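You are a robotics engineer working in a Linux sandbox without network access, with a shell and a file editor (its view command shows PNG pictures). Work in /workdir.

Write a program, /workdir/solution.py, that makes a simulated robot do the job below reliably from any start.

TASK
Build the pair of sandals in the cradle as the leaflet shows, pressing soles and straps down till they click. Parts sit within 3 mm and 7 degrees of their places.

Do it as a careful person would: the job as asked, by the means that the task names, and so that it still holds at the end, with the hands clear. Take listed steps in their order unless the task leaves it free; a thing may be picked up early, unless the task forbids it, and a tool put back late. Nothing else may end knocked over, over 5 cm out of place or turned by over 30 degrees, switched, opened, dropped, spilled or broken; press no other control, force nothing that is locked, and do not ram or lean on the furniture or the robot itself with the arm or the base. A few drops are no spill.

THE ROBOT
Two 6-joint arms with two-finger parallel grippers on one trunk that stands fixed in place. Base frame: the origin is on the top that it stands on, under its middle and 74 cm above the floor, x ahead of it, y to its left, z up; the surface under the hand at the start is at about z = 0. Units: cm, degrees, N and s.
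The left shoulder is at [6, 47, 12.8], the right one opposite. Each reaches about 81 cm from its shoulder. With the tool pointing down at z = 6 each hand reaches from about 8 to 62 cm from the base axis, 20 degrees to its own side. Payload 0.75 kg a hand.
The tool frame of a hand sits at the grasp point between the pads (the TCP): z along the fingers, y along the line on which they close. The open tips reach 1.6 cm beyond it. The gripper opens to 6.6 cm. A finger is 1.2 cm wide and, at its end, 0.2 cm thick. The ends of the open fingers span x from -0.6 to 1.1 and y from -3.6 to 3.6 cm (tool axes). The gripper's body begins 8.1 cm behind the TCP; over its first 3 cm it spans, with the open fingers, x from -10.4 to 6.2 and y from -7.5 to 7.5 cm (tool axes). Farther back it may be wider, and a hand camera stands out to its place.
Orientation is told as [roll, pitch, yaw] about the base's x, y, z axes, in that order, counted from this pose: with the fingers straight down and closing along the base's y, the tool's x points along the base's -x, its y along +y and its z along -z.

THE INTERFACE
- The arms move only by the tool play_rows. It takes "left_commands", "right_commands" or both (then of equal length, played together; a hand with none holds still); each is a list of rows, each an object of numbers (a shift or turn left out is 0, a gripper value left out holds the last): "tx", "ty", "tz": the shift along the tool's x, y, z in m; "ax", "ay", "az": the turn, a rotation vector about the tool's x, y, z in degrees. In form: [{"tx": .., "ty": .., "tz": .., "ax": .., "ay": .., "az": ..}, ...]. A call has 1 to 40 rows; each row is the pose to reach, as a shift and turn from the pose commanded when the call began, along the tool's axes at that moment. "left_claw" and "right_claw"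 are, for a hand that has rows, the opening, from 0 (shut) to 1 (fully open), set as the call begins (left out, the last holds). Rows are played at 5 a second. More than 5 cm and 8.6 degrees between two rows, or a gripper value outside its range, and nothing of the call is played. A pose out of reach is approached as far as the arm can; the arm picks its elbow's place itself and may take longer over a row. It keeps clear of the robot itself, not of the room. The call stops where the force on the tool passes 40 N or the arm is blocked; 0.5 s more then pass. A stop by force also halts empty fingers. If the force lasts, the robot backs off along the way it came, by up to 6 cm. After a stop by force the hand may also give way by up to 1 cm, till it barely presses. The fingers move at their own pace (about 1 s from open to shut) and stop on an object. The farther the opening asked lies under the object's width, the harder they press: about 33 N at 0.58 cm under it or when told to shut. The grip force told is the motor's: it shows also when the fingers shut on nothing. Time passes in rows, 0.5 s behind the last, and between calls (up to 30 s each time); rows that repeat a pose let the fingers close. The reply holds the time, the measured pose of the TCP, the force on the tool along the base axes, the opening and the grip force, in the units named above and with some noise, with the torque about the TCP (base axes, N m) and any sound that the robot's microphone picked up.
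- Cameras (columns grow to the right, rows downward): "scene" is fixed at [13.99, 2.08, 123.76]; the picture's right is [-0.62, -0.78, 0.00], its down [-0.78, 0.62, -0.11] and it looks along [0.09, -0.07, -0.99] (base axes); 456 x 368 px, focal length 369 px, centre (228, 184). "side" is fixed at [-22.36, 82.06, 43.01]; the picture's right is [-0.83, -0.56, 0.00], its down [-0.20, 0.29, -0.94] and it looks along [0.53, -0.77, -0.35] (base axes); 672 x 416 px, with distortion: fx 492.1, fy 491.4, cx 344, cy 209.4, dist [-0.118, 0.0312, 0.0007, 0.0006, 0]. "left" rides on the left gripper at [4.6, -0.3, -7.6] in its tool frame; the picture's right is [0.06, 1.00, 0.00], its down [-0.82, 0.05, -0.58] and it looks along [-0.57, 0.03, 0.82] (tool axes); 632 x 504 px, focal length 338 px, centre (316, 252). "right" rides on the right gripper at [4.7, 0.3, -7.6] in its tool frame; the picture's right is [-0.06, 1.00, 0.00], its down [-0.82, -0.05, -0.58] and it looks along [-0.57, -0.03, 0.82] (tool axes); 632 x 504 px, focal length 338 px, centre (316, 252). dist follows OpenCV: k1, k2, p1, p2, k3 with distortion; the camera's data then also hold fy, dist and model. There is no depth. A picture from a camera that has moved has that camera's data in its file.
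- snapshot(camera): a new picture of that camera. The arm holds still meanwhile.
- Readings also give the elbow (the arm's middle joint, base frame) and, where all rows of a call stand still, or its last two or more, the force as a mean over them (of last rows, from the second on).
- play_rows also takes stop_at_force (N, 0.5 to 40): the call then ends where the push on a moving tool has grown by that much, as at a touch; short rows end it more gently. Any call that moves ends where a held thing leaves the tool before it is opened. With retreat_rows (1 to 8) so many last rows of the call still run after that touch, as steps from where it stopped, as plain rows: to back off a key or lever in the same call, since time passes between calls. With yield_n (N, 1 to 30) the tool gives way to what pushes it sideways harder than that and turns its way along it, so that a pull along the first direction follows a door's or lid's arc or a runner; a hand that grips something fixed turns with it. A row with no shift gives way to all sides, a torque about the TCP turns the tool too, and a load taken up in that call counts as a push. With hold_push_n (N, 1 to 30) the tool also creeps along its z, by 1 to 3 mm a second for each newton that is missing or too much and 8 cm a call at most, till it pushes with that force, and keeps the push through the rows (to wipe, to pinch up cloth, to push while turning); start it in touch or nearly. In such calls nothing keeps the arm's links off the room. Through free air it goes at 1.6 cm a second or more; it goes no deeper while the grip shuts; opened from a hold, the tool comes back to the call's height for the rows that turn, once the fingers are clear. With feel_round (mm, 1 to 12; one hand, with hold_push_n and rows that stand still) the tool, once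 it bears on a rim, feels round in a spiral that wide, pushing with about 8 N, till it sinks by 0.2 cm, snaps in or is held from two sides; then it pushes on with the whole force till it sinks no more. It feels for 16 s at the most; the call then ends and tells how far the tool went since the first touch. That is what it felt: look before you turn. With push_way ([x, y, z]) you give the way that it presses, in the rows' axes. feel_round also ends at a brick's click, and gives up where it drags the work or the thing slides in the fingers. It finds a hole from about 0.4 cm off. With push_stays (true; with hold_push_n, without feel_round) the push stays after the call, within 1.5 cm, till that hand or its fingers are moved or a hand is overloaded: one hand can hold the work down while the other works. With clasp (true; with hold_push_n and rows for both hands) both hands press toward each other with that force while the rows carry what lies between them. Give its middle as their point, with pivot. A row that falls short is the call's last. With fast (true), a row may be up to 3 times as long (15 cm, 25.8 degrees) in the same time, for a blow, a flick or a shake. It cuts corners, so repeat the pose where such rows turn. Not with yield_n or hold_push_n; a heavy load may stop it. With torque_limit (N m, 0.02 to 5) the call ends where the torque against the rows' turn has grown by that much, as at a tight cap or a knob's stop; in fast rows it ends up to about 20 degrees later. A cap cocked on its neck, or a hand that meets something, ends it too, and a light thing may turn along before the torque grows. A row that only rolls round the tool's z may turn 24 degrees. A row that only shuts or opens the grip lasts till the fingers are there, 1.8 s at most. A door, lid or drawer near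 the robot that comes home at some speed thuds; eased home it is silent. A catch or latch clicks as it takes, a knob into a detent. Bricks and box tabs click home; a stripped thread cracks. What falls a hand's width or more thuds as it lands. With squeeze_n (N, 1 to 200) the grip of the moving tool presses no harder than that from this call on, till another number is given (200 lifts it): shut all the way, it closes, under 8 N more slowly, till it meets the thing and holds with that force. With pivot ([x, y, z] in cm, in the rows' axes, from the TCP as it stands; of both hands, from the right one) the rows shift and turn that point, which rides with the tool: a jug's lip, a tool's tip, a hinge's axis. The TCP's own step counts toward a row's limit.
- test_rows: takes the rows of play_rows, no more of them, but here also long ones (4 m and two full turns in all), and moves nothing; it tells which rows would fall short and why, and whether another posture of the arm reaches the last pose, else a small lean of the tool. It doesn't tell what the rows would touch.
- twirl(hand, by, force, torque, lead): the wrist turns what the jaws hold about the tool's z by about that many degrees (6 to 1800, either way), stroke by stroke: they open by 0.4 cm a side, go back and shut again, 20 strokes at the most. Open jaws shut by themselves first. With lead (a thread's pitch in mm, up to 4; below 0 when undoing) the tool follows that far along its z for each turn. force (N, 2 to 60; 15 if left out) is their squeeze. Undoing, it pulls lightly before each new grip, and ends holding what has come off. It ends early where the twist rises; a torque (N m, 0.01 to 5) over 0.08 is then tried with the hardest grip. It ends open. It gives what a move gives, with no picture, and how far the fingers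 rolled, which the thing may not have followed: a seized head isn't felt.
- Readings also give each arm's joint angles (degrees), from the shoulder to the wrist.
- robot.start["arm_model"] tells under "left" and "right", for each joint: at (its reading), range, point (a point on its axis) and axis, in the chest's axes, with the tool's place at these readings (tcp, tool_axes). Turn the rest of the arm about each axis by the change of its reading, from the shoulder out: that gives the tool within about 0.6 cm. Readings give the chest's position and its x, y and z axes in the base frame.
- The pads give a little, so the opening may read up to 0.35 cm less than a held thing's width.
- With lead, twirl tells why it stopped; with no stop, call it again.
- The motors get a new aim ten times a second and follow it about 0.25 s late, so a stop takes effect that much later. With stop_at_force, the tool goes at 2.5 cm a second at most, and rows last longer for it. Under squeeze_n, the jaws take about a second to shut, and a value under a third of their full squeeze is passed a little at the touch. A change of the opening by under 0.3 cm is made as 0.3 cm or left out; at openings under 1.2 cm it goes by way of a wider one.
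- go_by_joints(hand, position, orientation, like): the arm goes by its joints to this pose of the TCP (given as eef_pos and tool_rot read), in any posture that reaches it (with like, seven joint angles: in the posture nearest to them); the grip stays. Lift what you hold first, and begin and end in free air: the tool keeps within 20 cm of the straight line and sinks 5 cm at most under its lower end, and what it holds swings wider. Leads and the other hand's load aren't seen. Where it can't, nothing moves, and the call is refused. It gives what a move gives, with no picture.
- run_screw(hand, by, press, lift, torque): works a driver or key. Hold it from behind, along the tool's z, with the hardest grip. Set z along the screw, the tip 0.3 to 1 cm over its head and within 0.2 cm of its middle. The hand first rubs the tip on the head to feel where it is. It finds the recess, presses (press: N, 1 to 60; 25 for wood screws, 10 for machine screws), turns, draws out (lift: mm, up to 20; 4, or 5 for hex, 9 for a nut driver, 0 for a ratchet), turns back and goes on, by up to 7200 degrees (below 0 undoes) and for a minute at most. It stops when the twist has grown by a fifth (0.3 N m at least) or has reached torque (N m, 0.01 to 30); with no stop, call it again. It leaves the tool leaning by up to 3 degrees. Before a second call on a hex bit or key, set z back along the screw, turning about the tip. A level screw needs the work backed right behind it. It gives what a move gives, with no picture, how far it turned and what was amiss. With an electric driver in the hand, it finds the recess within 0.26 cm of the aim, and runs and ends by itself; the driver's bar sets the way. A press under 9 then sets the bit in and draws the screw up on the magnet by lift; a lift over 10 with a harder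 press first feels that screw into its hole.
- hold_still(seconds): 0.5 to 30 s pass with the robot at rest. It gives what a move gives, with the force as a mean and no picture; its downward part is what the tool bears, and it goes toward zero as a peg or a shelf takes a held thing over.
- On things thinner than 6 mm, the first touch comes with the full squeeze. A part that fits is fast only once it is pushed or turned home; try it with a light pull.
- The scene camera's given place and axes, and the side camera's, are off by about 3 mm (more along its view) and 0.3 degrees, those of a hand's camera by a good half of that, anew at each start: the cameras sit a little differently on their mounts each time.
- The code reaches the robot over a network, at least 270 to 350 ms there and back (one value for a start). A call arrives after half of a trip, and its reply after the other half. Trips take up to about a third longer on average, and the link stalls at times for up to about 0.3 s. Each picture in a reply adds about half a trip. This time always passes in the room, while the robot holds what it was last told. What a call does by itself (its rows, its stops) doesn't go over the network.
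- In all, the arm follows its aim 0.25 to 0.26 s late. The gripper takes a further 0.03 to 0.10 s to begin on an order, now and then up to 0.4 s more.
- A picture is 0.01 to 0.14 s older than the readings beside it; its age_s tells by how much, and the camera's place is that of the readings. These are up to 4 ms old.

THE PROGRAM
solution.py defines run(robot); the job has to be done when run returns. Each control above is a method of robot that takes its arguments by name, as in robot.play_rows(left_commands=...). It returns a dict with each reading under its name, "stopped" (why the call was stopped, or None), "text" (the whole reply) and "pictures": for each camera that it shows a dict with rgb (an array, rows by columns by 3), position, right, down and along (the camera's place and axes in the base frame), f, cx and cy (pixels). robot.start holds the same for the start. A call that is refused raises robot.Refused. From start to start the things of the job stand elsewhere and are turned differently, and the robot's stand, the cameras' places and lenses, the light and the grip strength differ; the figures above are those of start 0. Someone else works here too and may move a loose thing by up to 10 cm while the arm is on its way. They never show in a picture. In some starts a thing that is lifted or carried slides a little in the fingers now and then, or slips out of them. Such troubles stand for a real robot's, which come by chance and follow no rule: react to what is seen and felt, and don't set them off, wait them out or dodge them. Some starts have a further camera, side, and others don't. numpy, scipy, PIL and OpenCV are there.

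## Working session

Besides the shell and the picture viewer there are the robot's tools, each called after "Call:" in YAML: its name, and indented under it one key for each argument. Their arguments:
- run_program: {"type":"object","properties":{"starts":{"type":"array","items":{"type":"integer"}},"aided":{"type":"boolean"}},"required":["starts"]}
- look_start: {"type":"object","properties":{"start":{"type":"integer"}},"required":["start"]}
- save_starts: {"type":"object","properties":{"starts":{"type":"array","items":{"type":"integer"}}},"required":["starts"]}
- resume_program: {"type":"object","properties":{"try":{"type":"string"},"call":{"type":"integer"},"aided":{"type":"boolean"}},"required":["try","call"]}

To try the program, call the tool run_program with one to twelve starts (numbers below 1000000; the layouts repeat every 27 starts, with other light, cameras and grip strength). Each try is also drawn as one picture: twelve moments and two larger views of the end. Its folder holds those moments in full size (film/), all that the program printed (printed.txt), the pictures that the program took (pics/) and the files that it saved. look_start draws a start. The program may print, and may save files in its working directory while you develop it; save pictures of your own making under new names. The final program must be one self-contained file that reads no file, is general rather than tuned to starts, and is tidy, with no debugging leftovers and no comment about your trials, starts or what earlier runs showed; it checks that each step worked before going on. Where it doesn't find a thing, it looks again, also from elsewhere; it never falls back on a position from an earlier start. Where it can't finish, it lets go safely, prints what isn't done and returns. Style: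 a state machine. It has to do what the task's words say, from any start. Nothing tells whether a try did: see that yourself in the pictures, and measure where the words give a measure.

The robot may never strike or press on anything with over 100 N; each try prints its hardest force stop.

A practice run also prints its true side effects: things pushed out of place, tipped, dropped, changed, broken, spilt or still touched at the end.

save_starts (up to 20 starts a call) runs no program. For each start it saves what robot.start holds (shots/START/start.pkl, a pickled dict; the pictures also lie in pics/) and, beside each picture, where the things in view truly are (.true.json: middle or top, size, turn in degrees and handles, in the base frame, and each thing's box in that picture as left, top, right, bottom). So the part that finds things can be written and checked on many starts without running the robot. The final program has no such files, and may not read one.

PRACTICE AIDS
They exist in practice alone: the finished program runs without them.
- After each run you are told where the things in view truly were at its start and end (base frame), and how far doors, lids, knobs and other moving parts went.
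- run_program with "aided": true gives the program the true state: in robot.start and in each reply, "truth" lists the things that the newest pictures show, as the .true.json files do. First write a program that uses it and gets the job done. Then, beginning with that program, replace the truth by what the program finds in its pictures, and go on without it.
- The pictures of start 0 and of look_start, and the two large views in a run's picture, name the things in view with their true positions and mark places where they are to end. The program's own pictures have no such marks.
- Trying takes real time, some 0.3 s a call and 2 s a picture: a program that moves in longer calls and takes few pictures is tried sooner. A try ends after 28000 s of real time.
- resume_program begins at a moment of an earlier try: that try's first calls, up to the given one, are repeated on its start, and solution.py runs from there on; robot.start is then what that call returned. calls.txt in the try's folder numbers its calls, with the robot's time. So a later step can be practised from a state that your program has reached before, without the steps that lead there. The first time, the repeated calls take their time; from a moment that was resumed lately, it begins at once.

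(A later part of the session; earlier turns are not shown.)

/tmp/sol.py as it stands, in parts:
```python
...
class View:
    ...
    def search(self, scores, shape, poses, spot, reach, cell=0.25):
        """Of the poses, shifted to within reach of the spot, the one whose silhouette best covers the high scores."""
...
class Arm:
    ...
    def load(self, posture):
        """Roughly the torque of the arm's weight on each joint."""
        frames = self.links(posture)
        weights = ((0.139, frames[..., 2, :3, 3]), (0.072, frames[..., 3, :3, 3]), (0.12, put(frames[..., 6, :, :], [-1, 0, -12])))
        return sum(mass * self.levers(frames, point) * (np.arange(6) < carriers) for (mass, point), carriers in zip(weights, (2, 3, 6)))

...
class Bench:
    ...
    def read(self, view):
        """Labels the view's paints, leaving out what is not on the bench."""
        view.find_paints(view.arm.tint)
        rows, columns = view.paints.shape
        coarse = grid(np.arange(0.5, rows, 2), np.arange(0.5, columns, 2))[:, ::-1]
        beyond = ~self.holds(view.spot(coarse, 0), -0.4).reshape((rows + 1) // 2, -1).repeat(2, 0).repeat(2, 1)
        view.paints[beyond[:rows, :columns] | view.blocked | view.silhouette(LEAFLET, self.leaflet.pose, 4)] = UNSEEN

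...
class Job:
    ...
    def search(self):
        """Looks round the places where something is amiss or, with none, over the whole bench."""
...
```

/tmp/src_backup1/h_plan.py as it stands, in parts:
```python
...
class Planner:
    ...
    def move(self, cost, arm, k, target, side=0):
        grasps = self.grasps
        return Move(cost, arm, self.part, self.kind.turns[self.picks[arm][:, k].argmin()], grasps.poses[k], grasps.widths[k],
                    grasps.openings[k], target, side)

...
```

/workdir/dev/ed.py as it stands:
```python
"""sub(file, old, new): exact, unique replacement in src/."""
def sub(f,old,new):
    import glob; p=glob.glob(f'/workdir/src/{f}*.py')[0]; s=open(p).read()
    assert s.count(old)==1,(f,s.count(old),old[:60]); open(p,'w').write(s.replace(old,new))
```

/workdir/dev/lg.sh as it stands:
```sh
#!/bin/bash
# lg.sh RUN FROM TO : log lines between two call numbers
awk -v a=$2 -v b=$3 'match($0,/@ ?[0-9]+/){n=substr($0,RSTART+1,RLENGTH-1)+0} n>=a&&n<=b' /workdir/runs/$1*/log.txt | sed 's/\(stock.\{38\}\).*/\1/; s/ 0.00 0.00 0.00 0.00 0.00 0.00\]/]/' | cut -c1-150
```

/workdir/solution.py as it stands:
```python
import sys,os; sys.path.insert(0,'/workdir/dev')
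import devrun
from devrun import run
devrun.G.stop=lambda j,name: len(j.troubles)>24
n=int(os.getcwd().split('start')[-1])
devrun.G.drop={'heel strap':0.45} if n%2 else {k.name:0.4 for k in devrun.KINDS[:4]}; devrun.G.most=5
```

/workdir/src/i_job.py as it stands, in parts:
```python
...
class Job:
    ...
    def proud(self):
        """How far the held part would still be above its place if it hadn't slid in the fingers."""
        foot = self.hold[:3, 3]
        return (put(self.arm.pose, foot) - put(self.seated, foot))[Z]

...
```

```bash
cd /workdir; dev/lg.sh 030_start74 360 605 | grep -v -E "close_in|stock|register|recover|search" | head -130
```

```text
DONE footbed -1 @ 360
  approach @360 817s
MOVE toe strap 1 at [28 31 1] c1.9 left w0.3+1.8 b102 q [-17 -0 137 -26 51 146] > [-74 24 99 11 66 -139] ASIDE [19 12 1]
    confirm 365 True moved [-0.03 0.01 -0.06] 0.4 [146 130] truth d=[-0.30 0.15 -0.05] yaw 89.0 tilt 91
  take @365 826s
    confirm 372 True moved [0.01 0.04 0.04] 0.4 [251 205] truth d=[-0.29 0.19 -0.01] yaw 89.0 tilt 91
    confirm 376 True moved [0.00 0.01 0.00] 0.2 [248 205] truth d=[-0.29 0.19 -0.01] yaw 89.0 tilt 91
    sink 377 1.64 went [-0.06 0.02 -1.62] F [0.6, -0.9, 2.4] 
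  weigh_up @379 840s
    held 380 NONE [51 19] 0.38
    to toe strap 1 at [28 31 4] c0.5 left w0.3+1.8 b102 q [-17 -4 135 -24 58 142] > [-74 24 99 11 66 -139] ASIDE [19 12 1]
  set_down @383 851s
    held 384 NONE [52 22] 0.38
    sink 388 1.08 went [0.05 -0.04 -1.09] F [1.0, -5.7, 6.3] 
  approach @391 862s
MOVE footbed 1 at [27 27 0] c2.0 left w4.9+1.7 b0 q [-46 -0 134 -1 44 -54] > [-64 44 56 -1 79 -65] 
    confirm 393 True moved [-0.01 0.01 -0.03] 0.0 [255 242] truth d=[-0.27 0.15 -0.13] yaw 7.0 tilt 0
  take @393 865s
    confirm 397 True moved [-0.01 0.05 -0.03] 0.2 [512 420] truth d=[-0.28 0.19 -0.16] yaw 7.0 tilt 0
    sink 398 1.70 went [0.05 0.08 -1.68] F [-0.1, -1.3, 3.3] 
  weigh_up @400 873s
    held 401 [-0.02 0.03 0.01 -0.18 -0.02 1.32] [236 219] sq -0.045 op 4.51 truth d=[-0.30 0.26 -0.22] yaw 6.0 tilt 0
INJECTED drop 405 footbed [31.0 0.1 9.4]
TROUBLE 405 carry held thing left the tool (injected)
  weigh_up @407 885s
TROUBLE 408 weigh_up the footbed isn't in the fingers
    confirm 421 False moved [0.00 0.00 0.00] 0.0 [548 296] truth d=[-0.82 -4.07 0.97] yaw 15.0 tilt 42
  approach @421 906s
MOVE footbed 1 at [33 2 3] c6.4 right w4.9+1.7 b28 q [76 55 45 -36 96 -131] > [72 29 87 -29 60 -93] 
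    confirm 424 True moved [0.09 -0.11 -0.16] 7.1 [259 223] truth d=[0.02 0.11 0.01] yaw 15.0 tilt 42
  take @424 912s
    confirm 431 True moved [0.01 -0.03 -0.02] 0.6 [455 412] truth d=[0.03 0.08 -0.01] yaw 15.0 tilt 42
    confirm 435 True moved [-0.01 -0.00 -0.00] 0.2 [483 413] truth d=[0.02 0.08 -0.01] yaw 15.0 tilt 42
    sink 436 3.10 went [0.20 0.22 -2.42] F [-0.5, -0.8, 2.5] 
  weigh_up @438 932s
TROUBLE 439 weigh_up the footbed isn't in the fingers
    confirm 451 False moved [0.00 0.00 0.00] 0.0 [1074  329] truth d=[-0.82 -4.37 1.17] yaw 15.0 tilt 39
  approach @451 958s
MOVE footbed 1 at [33 2 3] c6.7 left w3.5+1.8 b-14 q [-50 25 104 -60 38 -19] > [-61 49 48 -13 89 -61] 
    confirm 453 True moved [-0.01 0.04 -0.00] 1.2 [291 241] truth d=[0.01 0.16 -0.09] yaw 15.0 tilt 39
  take @453 963s
    confirm 457 True moved [-0.03 0.00 -0.00] 0.2 [575 471] truth d=[-0.01 0.16 -0.10] yaw 15.0 tilt 39
    sink 458 1.76 went [0.10 -0.02 -1.71] F [0.3, -2.2, 2.0] 
    STOPPED 459 stopped in row 4 (left hand): the held thing left the tool; the commanded pose is now the measured one
TROUBLE 459 take stopped in row 4 (left hand): the held thing left the tool; the commanded pose is now the measured one
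    confirm 470 False moved [0.00 0.00 0.00] 0.0 [655 509] truth d=[-1.02 -4.47 1.17] yaw 14.0 tilt 39
  approach @470 987s
MOVE footbed 1 at [33 2 3] c6.8 left w4.9+1.7 b-14 q [-48 25 104 -61 39 164] > [-60 51 44 -13 91 119] 
    confirm 474 True moved [0.23 0.13 -0.04] 1.3 [185 155] truth d=[0.02 0.19 -0.13] yaw 14.0 tilt 39
  take @474 996s
    confirm 478 True moved [-0.01 -0.04 -0.02] 0.3 [361 289] truth d=[0.01 0.15 -0.15] yaw 14.0 tilt 39
    confirm 482 True moved [0.02 0.06 0.03] 0.5 [362 288] truth d=[0.02 0.21 -0.12] yaw 14.0 tilt 39
    sink 483 1.69 went [0.10 -0.07 -1.53] F [0.0, -1.3, 3.2] 
  weigh_up @485 1008s
    held 486 [-0.04 -0.01 -0.01 0.35 -0.36 -1.24] [168 132] sq -0.057 op 4.54 truth d=[-0.23 0.18 -0.04] yaw 15.0 tilt 40
INJECTED drop 489 footbed [31.1 2.2 11.4]
TROUBLE 489 carry held thing left the tool (injected)
  weigh_up @491 1016s
TROUBLE 492 weigh_up the footbed isn't in the fingers
    confirm 506 False moved [0.00 0.00 0.00] 0.0 [817 399] truth d=[-1.12 -4.27 1.17] yaw 14.0 tilt 40
  approach @506 1039s
MOVE footbed 1 at [33 2 3] c7.3 left w3.5+1.8 b-14 q [-50 24 105 -62 38 164] > [-61 48 48 -13 88 119] 
    confirm 510 True moved [-0.07 0.10 0.04] 1.6 [160 135] truth d=[-0.00 0.29 -0.01] yaw 14.0 tilt 40
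  take @510 1049s
    confirm 517 True moved [-0.02 -0.01 -0.02] 0.4 [294 227] truth d=[-0.03 0.28 -0.03] yaw 14.0 tilt 40
    sink 518 1.77 went [0.09 0.00 -1.78] F [-0.3, -0.2, 2.6] 
    STOPPED 519 stopped in row 5 (left hand): the held thing left the tool; the commanded pose is now the measured one
TROUBLE 519 take stopped in row 5 (left hand): the held thing left the tool; the commanded pose is now the measured one
    confirm 531 False moved [0.00 0.00 0.00] 0.0 [594 484] truth d=[-1.32 -4.47 1.27] yaw 13.0 tilt 39
  approach @531 1076s
MOVE footbed 1 at [33 2 3] c7.4 left w4.9+1.7 b-14 q [-47 26 104 -62 38 -14] > [-59 51 43 -13 91 -60] 
    confirm 534 True moved [0.27 0.11 -0.12] 1.7 [270 226] truth d=[0.05 0.19 -0.05] yaw 13.0 tilt 39
  take @534 1082s
    confirm 538 True moved [-0.02 0.02 0.02] 0.6 [539 431] truth d=[0.02 0.20 -0.02] yaw 13.0 tilt 39
    sink 539 1.76 went [0.38 -0.26 -1.61] F [-1.4, 0.5, 2.0] 
  weigh_up @541 1092s
    held 542 [-0.06 0.02 0.05 1.71 0.76 -1.82] [228 173] sq -0.053 op 4.56 truth d=[-0.03 0.15 -0.12] yaw 15.0 tilt 40
INJECTED drop 545 footbed [32.5 2.9 10.4]
TROUBLE 545 carry held thing left the tool (injected)
  weigh_up @547 1100s
TROUBLE 548 weigh_up the footbed isn't in the fingers
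    confirm 561 False moved [0.00 0.00 0.00] 0.0 [1077  433] truth d=[-0.32 -5.57 1.87] yaw -1.0 tilt 37
  approach @561 1119s
MOVE footbed 1 at [33 3 2] c6.6 left w3.5+1.8 b-14 q [-49 25 103 -49 42 -10] > [-61 49 48 -13 89 -61] 
    confirm 564 True moved [-0.06 0.03 -0.02] 1.3 [296 252] truth d=[0.02 0.12 -0.11] yaw -1.0 tilt 37
  take @564 1125s
    confirm 568 True moved [-0.01 0.01 0.01] 0.1 [585 497] truth d=[0.01 0.13 -0.10] yaw -1.0 tilt 37
    sink 569 1.76 went [0.00 0.13 -1.68] F [0.1, 0.0, 4.5] 
  weigh_up @571 1134s
    held 572 [0.07 -0.01 0.01 -2.48 -0.39 -1.19] [253 216] sq -0.019 op 3.15 truth d=[-0.06 0.16 -0.08] yaw -1.0 tilt 33
  aim @573 1138s
    held 574 [0.00 0.00 0.02 -0.11 -0.16 0.02] [252 225] sq -0.019 op 3.15 truth d=[0.04 0.15 -0.02] yaw 0.0 tilt 1
    held 587 [-0.01 -0.01 -0.01 1.58 3.09 0.61] [230  85] sq -0.031 op 3.44 truth d=[0.01 0.12 -0.07] yaw 0.0 tilt 3
  insert @587 1158s
    rub 588 went [-0.04 -0.06 -1.20] F [7.9, -12.9, 1.3] proud 0.10 op 3.44
  inspect @590 1167s
    confirm 591 True moved [-0.02 0.01 -0.03] 0.5 [298 261] truth d=[0.07 0.24 -0.06] yaw 0.0 tilt 0
    in_place True [0.04 0.07 0.08] [-0.02 0.01 0.07 0.00 0.04 -0.45] [298 261]
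  press @591 1168s
    sink 599 0.82 went [-0.01 0.10 -0.76] F [-0.4, 0.3, 2.1] 
    bear 600 6 went [0.06 0.08 -0.18] [0.2 -0.1 0.1] F [1.9, -4.2, 10.6]
    bear 601 6 went [0.02 0.00 -0.02] [-0.1 -0.0 0.2] F [1.1, -0.6, 13.7]
    bear 602 6 went [-0.01 0.03 -0.02] [-0.0 -0.0 0.0] F [4.5, -8.2, 20.1]
    heard 603 snap
    bear 603 6 went [0.03 -0.03 -0.11] [-0.1 -0.1 -0.0] F [0.9, -1.8, 22.5]
DONE footbed 1 @ 605
  approach @605 1186s
MOVE toe strap 1 at [19 12 1] c2.0 left w5.5+1.1 b48 q [-48 26 108 -42 69 -46] > [-73 41 72 53 60 -98] 
    confirm 607 True moved [-0.09 -0.34 -0.03] 10.8 [224 192] truth d=[-0.09 0.06 -0.05] yaw -122.0 tilt 90
```

```bash
cd /workdir; cat > /tmp/e1.py <<'EOF'
import sys; sys.path[:0]=['/workdir/dev']
from ed import sub
sub('i_','''        kind, height = self.move.part.kind, self.proud()
        for lower in kind.stages:
            if kind.handed:
                self.arm.rub(self.seated, kind.rub, kind.entry, lower - 0.1)
''','''        kind, height = self.move.part.kind, self.proud()
        radius = kind.rub * min(0.7 + 0.3 * self.attempts, 1.6)
        for lower in kind.stages:
            if kind.handed:
                self.arm.rub(self.seated, radius, kind.entry, lower - 0.1)
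''')
sub('i_','''self.arm.rub(self.seated, kind.rub, self.proud(), height)''','''self.arm.rub(self.seated, radius, self.proud(), height)''')
EOF
python3 /tmp/e1.py; cat dev/build.py; cat src/b_shapes.py; awk 'length>125{c[FILENAME]++} END{for(f in c) print f,c[f]}' src/*.py; awk '{print length}' src/*.py | sort -n | tail -5
```

```text
"""python3 dev/build.py [out]: concatenates src/ into one file."""
import glob,re,sys
parts=[re.sub(r'^from [a-i]_\w+ import \*\n','',open(f).read(),flags=re.M).strip('\n') for f in sorted(glob.glob('/workdir/src/[a-i]_*.py'))]
out=sys.argv[1] if len(sys.argv)>1 else '/workdir/solution.py'
open(out,'w').write('\n\n\n'.join(parts)+'\n'); compile(open(out).read(),out,'exec'); print(out,sum(1 for _ in open(out)),'lines')
from a_geometry import *
# -------------------------------------------------------------------- shapes

WHITE, CORK, BROWN, BLUE, YELLOW, ORANGE, RED, BENCH, GREY, UNSEEN = range(10)
STRAP_PAINTS = (YELLOW, ORANGE, RED)


def circle(x, y, radius, count=24):
    angle = np.arange(count) * 2 * np.pi / count
    return np.c_[x + radius * np.cos(angle), y + radius * np.sin(angle)]


def box(x, y, half_x, half_y):
    return np.array([[-1, -1], [1, -1], [1, 1], [-1, 1]]) * [half_x, half_y] + [x, y]


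def level(ring, z):
    return np.c_[ring, np.broadcast_to(z, len(ring))]


def spline(points, count, closed=False):
    """Points along a smooth curve, and the normals to their right."""
    points = np.r_[points, points[:1]] if closed else points
    curve = CubicSpline(np.arange(len(points)), points, bc_type="periodic" if closed else "not-a-knot")
    along = np.linspace(0, len(points) - 1, count, endpoint=not closed)
    return curve(along), unit(curve(along, 1))[:, ::-1] * [1, -1]


class Shape:
    """A body made of prisms, with points along its edges and the two faces that meet at each."""

    def __init__(self, paint):
        self.paint, self.prisms, self.solids = paint, [], []
        self.edges, self.cloud = np.zeros((0, 4, 3)), np.zeros((0, 3))

    @cached_property
    def corners(self):
        return np.concatenate([ring.reshape(-1, 3) for prism in self.prisms for ring in prism])

    @cached_property
    def middle(self):
        return (self.corners.min(0) + self.corners.max(0)) / 2

    def add_edges(self, starts, ends, faces, others, frame):
        counts = np.round(norm(ends - starts, axis=1) / 0.3 + 0.25).astype(int)
        which = np.repeat(np.arange(len(starts)), counts)
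        part = np.concatenate([(np.arange(count) + 0.5) / max(count, 1) for count in counts])[:, None]
        edges = np.stack([starts[which] + (ends - starts)[which] * part, unit(ends - starts)[which],
                          faces[which], others[which]], 1) @ frame[:3, :3].T
        self.edges = np.r_[self.edges, edges]

    def add_walls(self, rings, frame=np.eye(4), hole=False, foot=True):
        """Adds the edges of a wall that runs through rings, from the lowest up."""
        rings = np.array(rings)
        if (cv2.contourArea(rings[0, :, :2].astype("f4"), True) > 0) == hole:
            rings = rings[:, ::-1]
        ahead = np.roll(rings, -1, 1)
        walls = unit(np.cross((ahead - rings)[:-1] + (ahead - rings)[1:], np.diff(rings, axis=0)))
        top = np.tile([0, 0, 1.0], (rings.shape[1], 1))
        faces = [-top, *walls, top]
        for k in range(0 if foot else 1, len(rings)):
            self.add_edges(rings[k], ahead[k], faces[k + 1], faces[k], frame)
        for k in range(len(walls) if foot and not hole else 0):
            self.add_edges(rings[k], rings[k + 1], walls[k], np.roll(walls[k], 1, 0), frame)

    def add_line(self, points, faces, frame=np.eye(4)):
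        """Adds an edge that is drawn on a face; it has no second face."""
        faces = np.broadcast_to(faces, points.shape)
        self.add_edges(points[:-1], points[1:], faces, 0 * faces, frame)

    def add_mark(self, ring, z):
        self.add_line(level(np.r_[ring, ring[:1]], z), [0, 0, 1.0])

    def add_solid(self, ring, low, high, frame=np.eye(4), holes=()):
        self.prisms.append([put(frame, np.array([level(r, low), level(r, high)])) for r in (ring, *holes)])
        first, last = np.r_[ring.min(0) - 0.05, np.min(low)], np.r_[ring.max(0) + 0.05, np.max(high)]
        mask = np.zeros(np.ceil((last - first) * 40).astype(int)[1::-1] + 1, np.uint8)
        cv2.fillPoly(mask, [np.round((r - first[:2]) * 640).astype(np.int32) for r in (ring, *holes)], 1, shift=4)
        inside = np.argwhere(mask[::8, ::8])[:, ::-1] / 5 + first[:2]
        heights = np.linspace(first[Z], last[Z], 2 if len(inside) > 600 else int((last - first)[Z] / 0.22) + 2)
        self.cloud = np.r_[self.cloud, put(frame, np.concatenate([level(np.r_[inside, ring], z) for z in heights]))]
        self.solids.append((inv(frame), first, last, cv2.erode(mask, np.ones((3, 3), np.uint8)) > 0))

    def add_prism(self, ring, low, high, frame=np.eye(4), holes=(), foot=True):
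        for outline in (ring, *holes):
            self.add_walls([level(outline, low), level(outline, high)], frame, outline is not ring, foot)
        self.add_solid(ring, low, high, frame, holes)

    def hides(self, eye, points):
        """Which of the points the body hides from the eye, all in its own axes."""
        hidden = np.zeros(len(points), bool)
        for frame, first, last, mask in self.solids:
            start = put(frame, eye)
            rays = put(frame, points) - start + 1e-9
            walls = (np.array([first, last])[:, None] - start) / rays
            enter, leave = np.maximum(walls.min(0).max(1), 0), np.minimum(walls.max(0).min(1), 1)
            k = np.flatnonzero((leave > enter) & ~hidden)
            if len(k):
                count = int(np.clip(((leave - enter)[k] * norm(rays[k, :2], axis=1)).max() / 0.12, 3, 48))
                spots = start[:2] + np.linspace(enter[k], leave[k], count)[..., None] * rays[k, :2]
                cells = np.rint((spots - first[:2]) * 40).astype(int).clip(0, np.array(mask.shape[::-1]) - 1)
                hidden[k] = mask[cells[..., Y], cells[..., X]].any(0)
        return hidden

    def draw(self, canvas, project, pose):
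        """Fills the body's silhouette."""
        for prism in self.prisms:
            rings = [np.round(np.clip(project(put(pose, ends)), -4000, 4000) * 16).astype(np.int32) for ends in prism]
            for end in (0, 1):
                cv2.fillPoly(canvas, [ring[end] for ring in rings], 1, shift=4)
            low, high = rings[0]
            for wall in np.stack([low, high, np.roll(high, 1, 0), np.roll(low, 1, 0)], 1):
                cv2.fillConvexPoly(canvas, wall, 1, shift=4)
        return canvas


# The left sole, toes toward +x; the right one is its mirror image.
SOLE = np.array([
    [-8.576, -0.048], [-8.019, -1.504], [-6.85, -2.236], [-5.42, -2.43], [-3.925, -2.36], [-2.022, -2.294],
    [-0.712, -2.347], [0.845, -2.672], [2.741, -3.212], [4.037, -3.364], [5.351, -3.331], [6.95, -2.8],
    [8.177, -1.674], [8.576, -0.132], [8.049, 1.37], [6.958, 2.434], [5.706, 3.072], [4.133, 3.363],
    [2.423, 3.329], [1.031, 3.116], [-0.622, 2.831], [-2.043, 2.698], [-3.832, 2.628], [-5.084, 2.604],
    [-6.732, 2.382], [-8.097, 1.511]])
# The pairs of slots: middle x and y, half the distance between the two, length.
SLOTS = {"heel strap": (-3.946, 0.14, 2.02, 1.508), "ankle strap": (-0.68, 0.215, 2.052, 1.707),
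         "middle strap": (2.242, 0.181, 2.542, 1.707), "toe strap": (5.164, -0.113, 2.601, 1.707)}
# The middle line of an arched strap, as y and z from the top of a leg to the crown.
ARCHES = {"toe strap": [(2.601, 1.578), (2.534, 2.317), (2.17, 3.093), (1.277, 3.702), (0, 3.872)],
          "middle strap": [(2.542, 1.832), (2.484, 2.8), (2.103, 3.767), (1.229, 4.466), (0, 4.643)],
          "ankle strap": [(2.052, 1.906), (2.162, 3.283), (1.905, 4.526), (1.153, 5.387), (0, 5.625)]}
LOOP = [(-0.67, 2.024), (-1.807, 1.93), (-3.009, 1.636), (-4.0, 0.905), (-4.341, 0)]
PLATE, OUTSOLE, MIDSOLE, FOOTBED, CUSHION = 1.17, 0.88, 1.4, 0.72, 1.62
POCKET, PEGS = (-6.27, 0.05), ((-1.99, 0.05), (6.88, 0.05))
ACROSS = spin(Z, 90) @ spin(X, 90)


def make_outsole(side):
    shape = Shape(WHITE)
    shape.add_prism(spline(SOLE, 78, True)[0] * [1, side], 0, OUTSOLE)
    for x, y in PEGS:
        shape.add_solid(circle(x, y * side, 0.33, 8), OUTSOLE, OUTSOLE + 0.65)
    return shape


def make_midsole(side):
    shape = Shape(CORK)
    shape.add_prism(spline(SOLE, 78, True)[0] * [1, side], 0, MIDSOLE)
    shape.add_solid(circle(PEGS[1][X], PEGS[1][Y] * side, 0.28, 8), MIDSOLE, MIDSOLE + 0.4)
    shape.add_mark(circle(*POCKET, 1.21) * [1, side], MIDSOLE)
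    for (x, y, half, length), way in itertools.product(SLOTS.values(), (-1, 1)):
        shape.add_mark(box(x, y * side + way * half, length / 2, 0.185), MIDSOLE)
    return shape


def make_footbed(side):
    curve, normals = spline(SOLE, 104, True)
    curve = curve - 0.05 * normals
    rims = []
    for way, rim in ((-1, curve[:53]), (1, np.r_[curve[52:], curve[:1]][::-1])):
        points = rim
        for x, y, half, length in SLOTS.values():
            rear, front = x - length / 2 - 0.06, x + length / 2 + 0.06
            outer, inner = np.interp([rear, front], *rim.T), y + way * (half - 0.245)
            notch = [(rear, outer[0]), (rear, inner), (front, inner), (front, outer[1])]
            points = np.r_[points[points[:, X] < rear - 0.1], notch, points[points[:, X] > front + 0.1]]
        rims.append(points)
    shape = Shape(BROWN)
    shape.add_prism(np.r_[rims[0], rims[1][-2:0:-1]] * [1, side], 0, FOOTBED, holes=[circle(*POCKET, 1.23) * [1, side]])
    return shape


def make_cushion():
    shape = Shape(BLUE)
    profile = [(1.035, 0), (1.11, 0.12), (1.167, 0.4), (1.167, CUSHION - 0.4), (1.11, CUSHION - 0.12), (1.035, CUSHION)]
    shape.add_walls([level(circle(0, 0, radius, 48), z) for radius, z in profile])
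    shape.add_mark(circle(0, 0, 1.035, 48), CUSHION)
    shape.add_solid(circle(0, 0, 1.08), 0.04, CUSHION - 0.04)
    return shape


def arch(name, count):
    half = np.array(ARCHES[name])
    return spline(np.r_[half, half[-2::-1] * [-1, 1]], count)


def make_arch(name, paint):
    line, normals = arch(name, 25)
    shape, half = Shape(paint), line[0, 0]
    shape.add_mark(circle(0, 0, 0.28, 10), line[12, 1] + 0.16)
    for stitches in (-0.635, -0.565, 0.565, 0.635):
        shape.add_line(level(line + 0.14 * normals, stitches), level(normals, 0), ACROSS)
    line = np.r_[[(half, 0), (half, 0.26)], line, [(-half, 0.26), (-half, 0)]]
    normals = np.r_[[(1, 0)] * 3, normals[1:-1], [(-1, 0)] * 3] * np.r_[0.06, [0.14] * 27, 0.06][:, None]
    width = np.tile(np.r_[0.62, [0.775] * 27, 0.62], 2)
    shape.add_prism(np.r_[line + normals, (line - normals)[::-1]], -width, width, ACROSS)
    return shape


def loop(count):
    return spline(np.r_[LOOP, np.array(LOOP)[-2::-1] * [1, -1]], count)


def make_heel_strap():
    shape = Shape(RED)
    width = np.array([0.49, 0.67, 0.67, 0.67, 0.67, 0.49])
    for y in (-2.024, 2.024):
        post = np.c_[y + np.array([0.055, 0.133, 0.133, -0.133, -0.133, -0.055]), [0, 0.29, 5.15, 5.15, 0.29, 0]]
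        shape.add_prism(post, -width, width, ACROSS)
    line, normals = loop(21)
    shape.add_prism(np.r_[line + 0.128 * normals, (line - 0.128 * normals)[::-1]], 3.9, 5.09)
    return shape


def resting(shape, *turns):
    """Poses of a shape that lies on a level top, turned these ways, with its middle over the origin."""
    poses = [turn @ shift(*-shape.middle) for turn in turns]
    return [raised(pose, -put(pose, shape.corners)[:, Z].min()) for pose in poses]


def seat(side):
    return shift(-0.016, 5.549 * side, PLATE + 0.06)


def make_cradle():
    shape = Shape(GREY)
    shape.add_prism(box(0, 0, 10.406, 10.957), 0, PLATE)
    for x, y in box(0, 0, 9.518, 9.989):
        shape.add_mark(circle(x, y, 0.465, 10), PLATE + 0.03)
    curve, normals = spline(SOLE, 500, True)
    for side, (first, last) in itertools.product((1, -1), ((-50, 54), (200, 291))):
        k = np.linspace(first, last, 20).round().astype(int)
        wall = np.r_[curve[k] + 0.575 * normals[k], (curve[k] + 0.109 * normals[k])[::-1]] * [1, side]
        shape.add_prism(wall + seat(side)[:2, 3], PLATE, PLATE + 0.5, foot=False)
    return shape


def make_rack(side):
    shape = Shape(CORK)
    shape.add_prism(box(0, 0, 1.675, 16.4), 0, 1.38)
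    shape.add_prism(box(-4.26, 4.1 * side, 0.43, 0.58), 0, 4.12)
    shape.add_prism(box(-2.75, 4.1 * side, 1.08, 0.58), 0, 0.54)
    for y in (-14.36, -10.244, -6.65, -1.545, 2.081, 6.112, 9.679, 14.89):
        shape.add_mark(box(0, y * side, 0.82, 0.187), 1.38)
    return shape


def make_leaflet():
    shape = Shape(WHITE)
    shape.add_prism(EASEL, -21, 21, spin(X, 90))
    return shape


EASEL = np.array([[-9.65, 0], [5.65, 26.5], [9.65, 0]])
# The bench that the cradle is screwed to, in the cradle's axes. Walls stand behind it and to its right.
BENCH_FROM, BENCH_TO = np.array([-40, -60.7]), np.array([42, 60])
CRADLE, LEAFLET = make_cradle(), make_leaflet()
RACKS = {side: make_rack(side) for side in (1, -1)}

# The hand as convex pieces, in tool axes. A finger's y counts from its pad.
FINGERTIP = np.array([[0.78, 0.03, 1.85], [-0.22, 0, 1.77], [-2.146, 0.537, -3.5], [1.526, 2.069, -2.2]])
FINGER = [np.r_[FINGERTIP, [[-2.5, 0.62, -4.5], [-2.5, 2.6, -4.5], [2.3, 0.5, -2.9], [1.75, 2.5, -3.0]]],
          np.r_[[(x, y, z) for x, z in circle(1.85, -3.75, 1.05, 10) for y in (0.5, 2.65)],
                grid([-2.4, 2.1], [0.6, 2.7], [-4.4, -5.6])]]
BODY = [grid([-2.4, 2.4], [-6, 6], [-7.8, -5.6]), grid([-2.4, 3.2], [-7.5, 7.5], [-10.6, -7.8]),
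        grid([3, 6.3], [-1.6, 1.6], [-10, -6.8]), grid([-2.8, 2.8], [-3, 3], [-22.5, -10.6]),
        np.array([(x, y, z) for x, z in ((-9.2, -8.2), (-10.5, -11.5), (-6.6, -13.3), (-2, -12.5), (-5, -10))
                  for y in (-2.4, 2.4)])]
PAD, TIP = np.array([0.28, 0, 1.3]), np.array([0.28, 0, 1.8])


def skin(pieces, spacing):
    """Points spread over the surfaces of convex pieces."""
    points = [*pieces]
    for piece in pieces:
        for a, b, c in piece[ConvexHull(piece).simplices]:
            parts = np.linspace(0, 1, int(max(norm(b - a), norm(c - a), norm(c - b)) / spacing) + 2)
            parts = grid(parts, parts)
            points.append(a + parts[parts.sum(1) < 1.001] @ [b - a, c - a])
    points = np.concatenate(points)
    return points[np.unique(np.floor(points / spacing), axis=0, return_index=True)[1]]


FINGER_SKIN, BODY_SKIN = np.r_[FINGERTIP, skin(FINGER[:1], 0.55), skin(FINGER[1:], 1.3)], skin(BODY, 2.2)


def fingers(points, opening):
    """The same points on the one finger and then on the other."""
    points = points + np.multiply.outer(opening, [[0, 0.5, 0]])
    return np.concatenate([points, points * [1, -1, 1]], -2)
src/d_arm.py 4
src/i_job.py 8
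src/g_bench.py 5
src/f_sight.py 2
src/e_room.py 2
src/c_vision.py 2
src/h_plan.py 6
src/e_kinds.py 4
139
140
140
141
143
```

```bash
cd /workdir; awk 'length>120{print FILENAME":"FNR": "$0}' src/*.py | sed 's#src/##' | cut -c1-175; python3 - <<'EOF'
import pickle,glob,numpy as np
c=np.array([pickle.load(open(f,'rb'))['chest position'] for f in glob.glob('/workdir/shots/*/start.pkl')]); print(len(c),c.min(0),c.max(0))
EOF
python3 dev/build.py /tmp/sol.py; python3 - <<'EOF'
import ast,re,collections
src=open('/tmp/sol.py').read(); t=ast.parse(src)
uses=collections.Counter()
for n in ast.walk(t):
    if isinstance(n,ast.Name) and isinstance(n.ctx,ast.Load): uses[n.id]+=1
    if isinstance(n,ast.Attribute) and isinstance(n.ctx,ast.Load): uses[n.attr]+=1
for n in ast.walk(t):
    if isinstance(n,(ast.FunctionDef,ast.ClassDef)) and not uses[n.name] and not n.name.startswith('__'): print('unused def',n.name)
    if isinstance(n,ast.Name) and isinstance(n.ctx,ast.Store) and not uses[n.id] and n.id!='_': print('unused name',n.id,n.lineno)
    if isinstance(n,ast.Attribute) and isinstance(n.ctx,ast.Store) and not uses[n.attr]: print('unused attr',n.attr,n.lineno)
    if isinstance(n,ast.alias) and not uses[(n.asname or n.name)]: print('unused import',n.name)
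    if isinstance(n,ast.FunctionDef):
        loads={m.id for m in ast.walk(n) if isinstance(m,ast.Name) and isinstance(m.ctx,ast.Load)}
        for a in n.args.args:
            if a.arg not in loads and a.arg!='self': print('unused arg',n.name,a.arg)
        for m in ast.walk(n):
            if isinstance(m,ast.Name) and isinstance(m.ctx,ast.Store) and m.id not in loads and m.id!='_': print('unused local',n.name,m.id)
print([l for l in src.splitlines() if re.search(r'truth|print\(|open\(|pickle|TODO|debug',l)])
EOF
```

```text
c_vision.py:6:          BROWN: [(0.39, -0.37), (0.43, -0.41)], CORK: [(0.39, -0.55), (0.43, -0.64), (0.5, -0.85), (0.56, -1.1), (0.62, -1.35)],
c_vision.py:12:     [norm(grid(TINT_STEPS, TINT_STEPS)[:, None] - shades, axis=2).min(1) for shades in TINTS.values()], 0)].reshape(200, 200)
c_vision.py:33:         self.camera[:3, :3] = Rotation.from_matrix(np.c_[picture["right"], picture["down"], picture["along"]]).as_matrix()
c_vision.py:44:         for ring in cv2.findContours((self.paints == BLUE).astype(np.uint8), cv2.RETR_EXTERNAL, cv2.CHAIN_APPROX_SIMPLE)[0]:
c_vision.py:75:         rays = np.concatenate([(pixels - self.centre) / self.focal, np.ones_like(pixels[..., :1])], -1) @ self.camera[:3, :3].T
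c_vision.py:96:             inside = shape.draw(np.zeros((2 * half + 1,) * 2, np.uint8), lambda p: cast(p)[..., ::-1] / cell + half, pose)
c_vision.py:105:         """The edge points of a shape that show, with their pixels, normals and weights. Poses are in the camera's axes."""
c_vision.py:156:             scores = self.on_edges(slopes, rays @ Rotation.from_rotvec(turns, degrees=True).as_matrix(), normals[::every])
c_vision.py:160:         turn = max((best_of(grid(pans, pans, [roll])) for roll in np.arange(-9, 9.1, 1.5)), key=lambda found: found[0])[1]
c_vision.py:170:         guess = guess - slack * np.linalg.solve(weighted @ slopes.T + np.eye(len(slack)), weighted @ errors + guess / slack)
d_arm.py:66:         weights = ((0.139, frames[..., 2, :3, 3]), (0.072, frames[..., 3, :3, 3]), (0.12, put(frames[..., 6, :, :], [-1, 0, -12])))
d_arm.py:67:         return sum(mass * self.levers(frames, point) * (np.arange(6) < carriers) for (mass, point), carriers in zip(weights, (2, 3, 6)))
d_arm.py:142:             steps = [to_step(pose) / [100, 100, 100, 1, 1, 1] for pose in inv(self.nominal(self.command)) @ self.nominal(batch)]
d_arm.py:143:             options[f"{self.hand}_commands"] = [dict(zip(("tx", "ty", "tz", "ax", "ay", "az"), step.tolist())) for step in steps]
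e_kinds.py:50:             inside = [((points - [0, pinch.width / 2 + 0.25 + abs(skew) / 50, 0]) @ hull[:, :3].T + hull[:, 3]).max(1) < 0 for hull in hulls]
e_kinds.py:90:         return grasps_for(self.shapes[side], [replace(pinch, frame=mirror @ pinch.frame @ mirror) for pinch in self.pinches])
e_kinds.py:106:     return Kind(name, {side: make(side) for side in (1, -1)}, pinches, [np.eye(4)], SAME, place, entry, [0], 0.3, squeeze,
e_kinds.py:128:     pinches = [Pinch(shift(x, 0, height), width, slants, cost + more, True, backhand=1.1) for x, cost in ((-0.1, 0), (-0.36, 0.6))
e_kinds.py:131:     pinches += [Pinch(shift(-0.2, *point) @ spin(X, np.degrees(np.arctan2(normal[1], normal[0]))), 0.28, range(45, 136, 15), 1)
e_kinds.py:148:     return strap("heel strap", make_heel_strap(), pinches, rests, SAME, [(0, y, 5.15) for y in (-2.024, 2.024)], halfway)
e_kinds.py:158:          arched("toe strap", YELLOW, 2.65), arched("middle strap", ORANGE, 2.9), arched("ankle strap", RED, 3.35), heel_strap()]
e_room.py:15:                     ((0, 0), (-4, 0), (-8, 2), (-12, 14), (-15, 2), (4, -14), (-26, 30), (-26, 10), (12, -30), (-42, 44), (-42, 15))])
e_room.py:67:     wide = cv2.dilate(heights, cv2.getStructuringElement(cv2.MORPH_ELLIPSE if size < 20 else cv2.MORPH_RECT, (size, size)))
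e_room.py:75:         heights = np.maximum(room, height_map(np.concatenate([NOTHING, *(thing.cloud for thing in things)]), empty=floor))
e_room.py:84:         """For each posture: 0 where the arm has room, more where it is tight, infinite where it would hit or can't go."""
e_room.py:100:         cost = np.where(((postures > LOWEST) & (postures < HIGHEST))[:2].all((0, 2)), strain(postures[:2]).max(0), np.inf)
e_room.py:119:         at_start, at_goal = ((np.cumsum(some < BRUSHING) == 0) & (np.arange(len(path)) < 4) for some in (costs, costs[::-1]))
e_room.py:127:                               if changes is DETOURS or self.toll([end, stop], opening, cargo) < np.inf] for end in (start, goal))
f_sight.py:11:         scores = (np.isin(view.paints, paints) - np.where(view.paints == BENCH, 1, against * ~np.isin(view.paints, paints)))
f_sight.py:86:         postures = self.solve(shift(*self.shoulder[:2], height) @ spin(Z, heading) @ shift(out) @ spin(Y, slant) @ spin(Z, roll) @ DOWN)
f_sight.py:91:         seen = self.sample.shows(pixels) & (np.abs(pixels - self.sample.centre) < [270, 215]).all(-1) & (norm(ahead, axis=-1) < 48)
g_bench.py:39:         self.distances = [cv2.distanceTransform((view.paints != paint).astype(np.uint8), cv2.DIST_L2, 5) for view in self.views]
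g_bench.py:96:         if len(rivals) < 3 and not any(rival.kind is part.kind and np.abs(rival.offsets_from(part.pose)).max() < 0.6 for rival in rivals):
g_bench.py:101:     return max((part for part in rivals if part.fit > 0.5), key=lambda part: part.fit * part.weight ** 0.5, default=None)
g_bench.py:122:         spots = put(self.cradle.pose, level(grid(*(np.arange(low + 1, high, 3.0) for low, high in zip(BENCH_FROM, BENCH_TO))), 0))
g_bench.py:124:         return spots if around is None else spots[norm(spots[:, None, :2] - np.array(around)[:, :2], axis=2).min(1) < radius]
g_bench.py:209:                 likely = [part for agreement, part in found if agreement > 0.75 and part.weight > 0.7 * found[0][1].weight]
g_bench.py:225:                 if self.confirm(part, Witnesses(views, part.middle, self.due.paint, [], 3).views, 0) and self.in_place(part, side, 0.2):
g_bench.py:246:                 known = any(view.silhouette(part.shape, part.pose, 4)[tuple(pixels.T[::-1])].mean() > 0.6 for part in new)
g_bench.py:304:             motions = {which: motion(numbers, which, play) for which, play in ((side, numbers[6:9]), (-side, numbers[9:]), (0, (0, 0, 0)))}
h_plan.py:71:             grasps = replace(self.grasps, pose=self.kind.turns[efforts.argmin(0)] @ self.grasps.pose, cost=efforts.min(0))
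h_plan.py:79:         descents = Descents(self.part, goal, replace(letting_go(grasps), cost=np.where(grasps.final, 0, np.inf)), self.snagging)
h_plan.py:108:             ways += [(12 + 15 * drop, raised(hanging, drop), replace(self.part, pose=hanging).settled) for drop in (0, 1)]
h_plan.py:121:             agains = {arm: Descents(self.part, taken_from, replace(finals, cost=costs)[np.isfinite(costs)]) for arm, costs in seatings.items()}
h_plan.py:122:             leaves = {arm: Descents(self.part, rest, letting_go(grasps), self.snagging, 60) for arm, grasps in takes.items()}
h_plan.py:128:                 onward = np.min([again.efforts(self.obstacles[arm], places @ taken_from).min((1, 2), initial=OUT_OF_REACH)
h_plan.py:132:                     costs = leave.efforts(self.obstacles[arm], raised(poses, self.leeway)) + onward[:, None, None] + detour + extra
h_plan.py:135:                     best = cheapest([best, Move(costs.min(), arm, self.part, takes[arm][k], target, self.side, False, clear_of)])
h_plan.py:169:         gains = [(cheapest([plan(other)]) or replace(eased, cost=99)).cost + 0.1 * norm(other.middle - part.middle) for other in neighbours]
h_plan.py:180:     costs = [bench.obstacles(arm, part).effort(raised(tools, 0.6), 0) + slant / 12 + np.abs(np.abs(yaw) - 90) / 60 + (arm is not likely)
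i_job.py:5: MISHAPS = Trouble, ValueError, IndexError, StopIteration, cv2.error  # all but the first come of pictures that show too little
i_job.py:21:         self.attempts, self.doubts, self.presses = 0, 0, 0  # failures with the part at hand: to seat it, to see it, to make it click
i_job.py:42:         missing = [f"{name} {kind.name}" for kind in KINDS for side, name in ((1, "left"), (-1, "right")) if (kind, side) not in built]
i_job.py:44:         print(f"Not done: {', '.join(missing)}. Last trouble: {self.troubles[-1]}." if missing else "Both sandals are built.")
i_job.py:130:             close += self.look_from(arm, [*arm.close_views(bench.cradle, 6 + more, obstacles), *arm.close_views(rack, 3 + more, obstacles)])
i_job.py:155:         parts = sorted(bench.of(kind, bench.loose), key=lambda part: -bench.side_for(part) * (self.arm.side if self.arm else 1))
i_job.py:160:         self.move, self.moves = next(filter(None, (next_move(bench, self.arms, part) for part in parts)), None), self.moves + 1
i_job.py:163:         self.troubles.append(f"no hand gets the {kind.name} built in" if parts else f"no loose {kind.name} is to be found")
i_job.py:353:             if not self.see_held(self.arm.look(), self.bench.built) or not self.bench.in_place(self.move.part, self.move.side, 0.15):
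i_job.py:382:         """Lowers the shut fingertips to just over a point of the part that lies in its place. Returns the tool's pose."""
27 [-0.02 -0.03 12.79] [ 0.02  0.02 12.82]
/tmp/sol.py 2321 lines
unused local blobs count
['        print(f"Not done: {\', \'.join(missing)}. Last trouble: {self.troubles[-1]}." if missing else "Both sandals are built.")']
```

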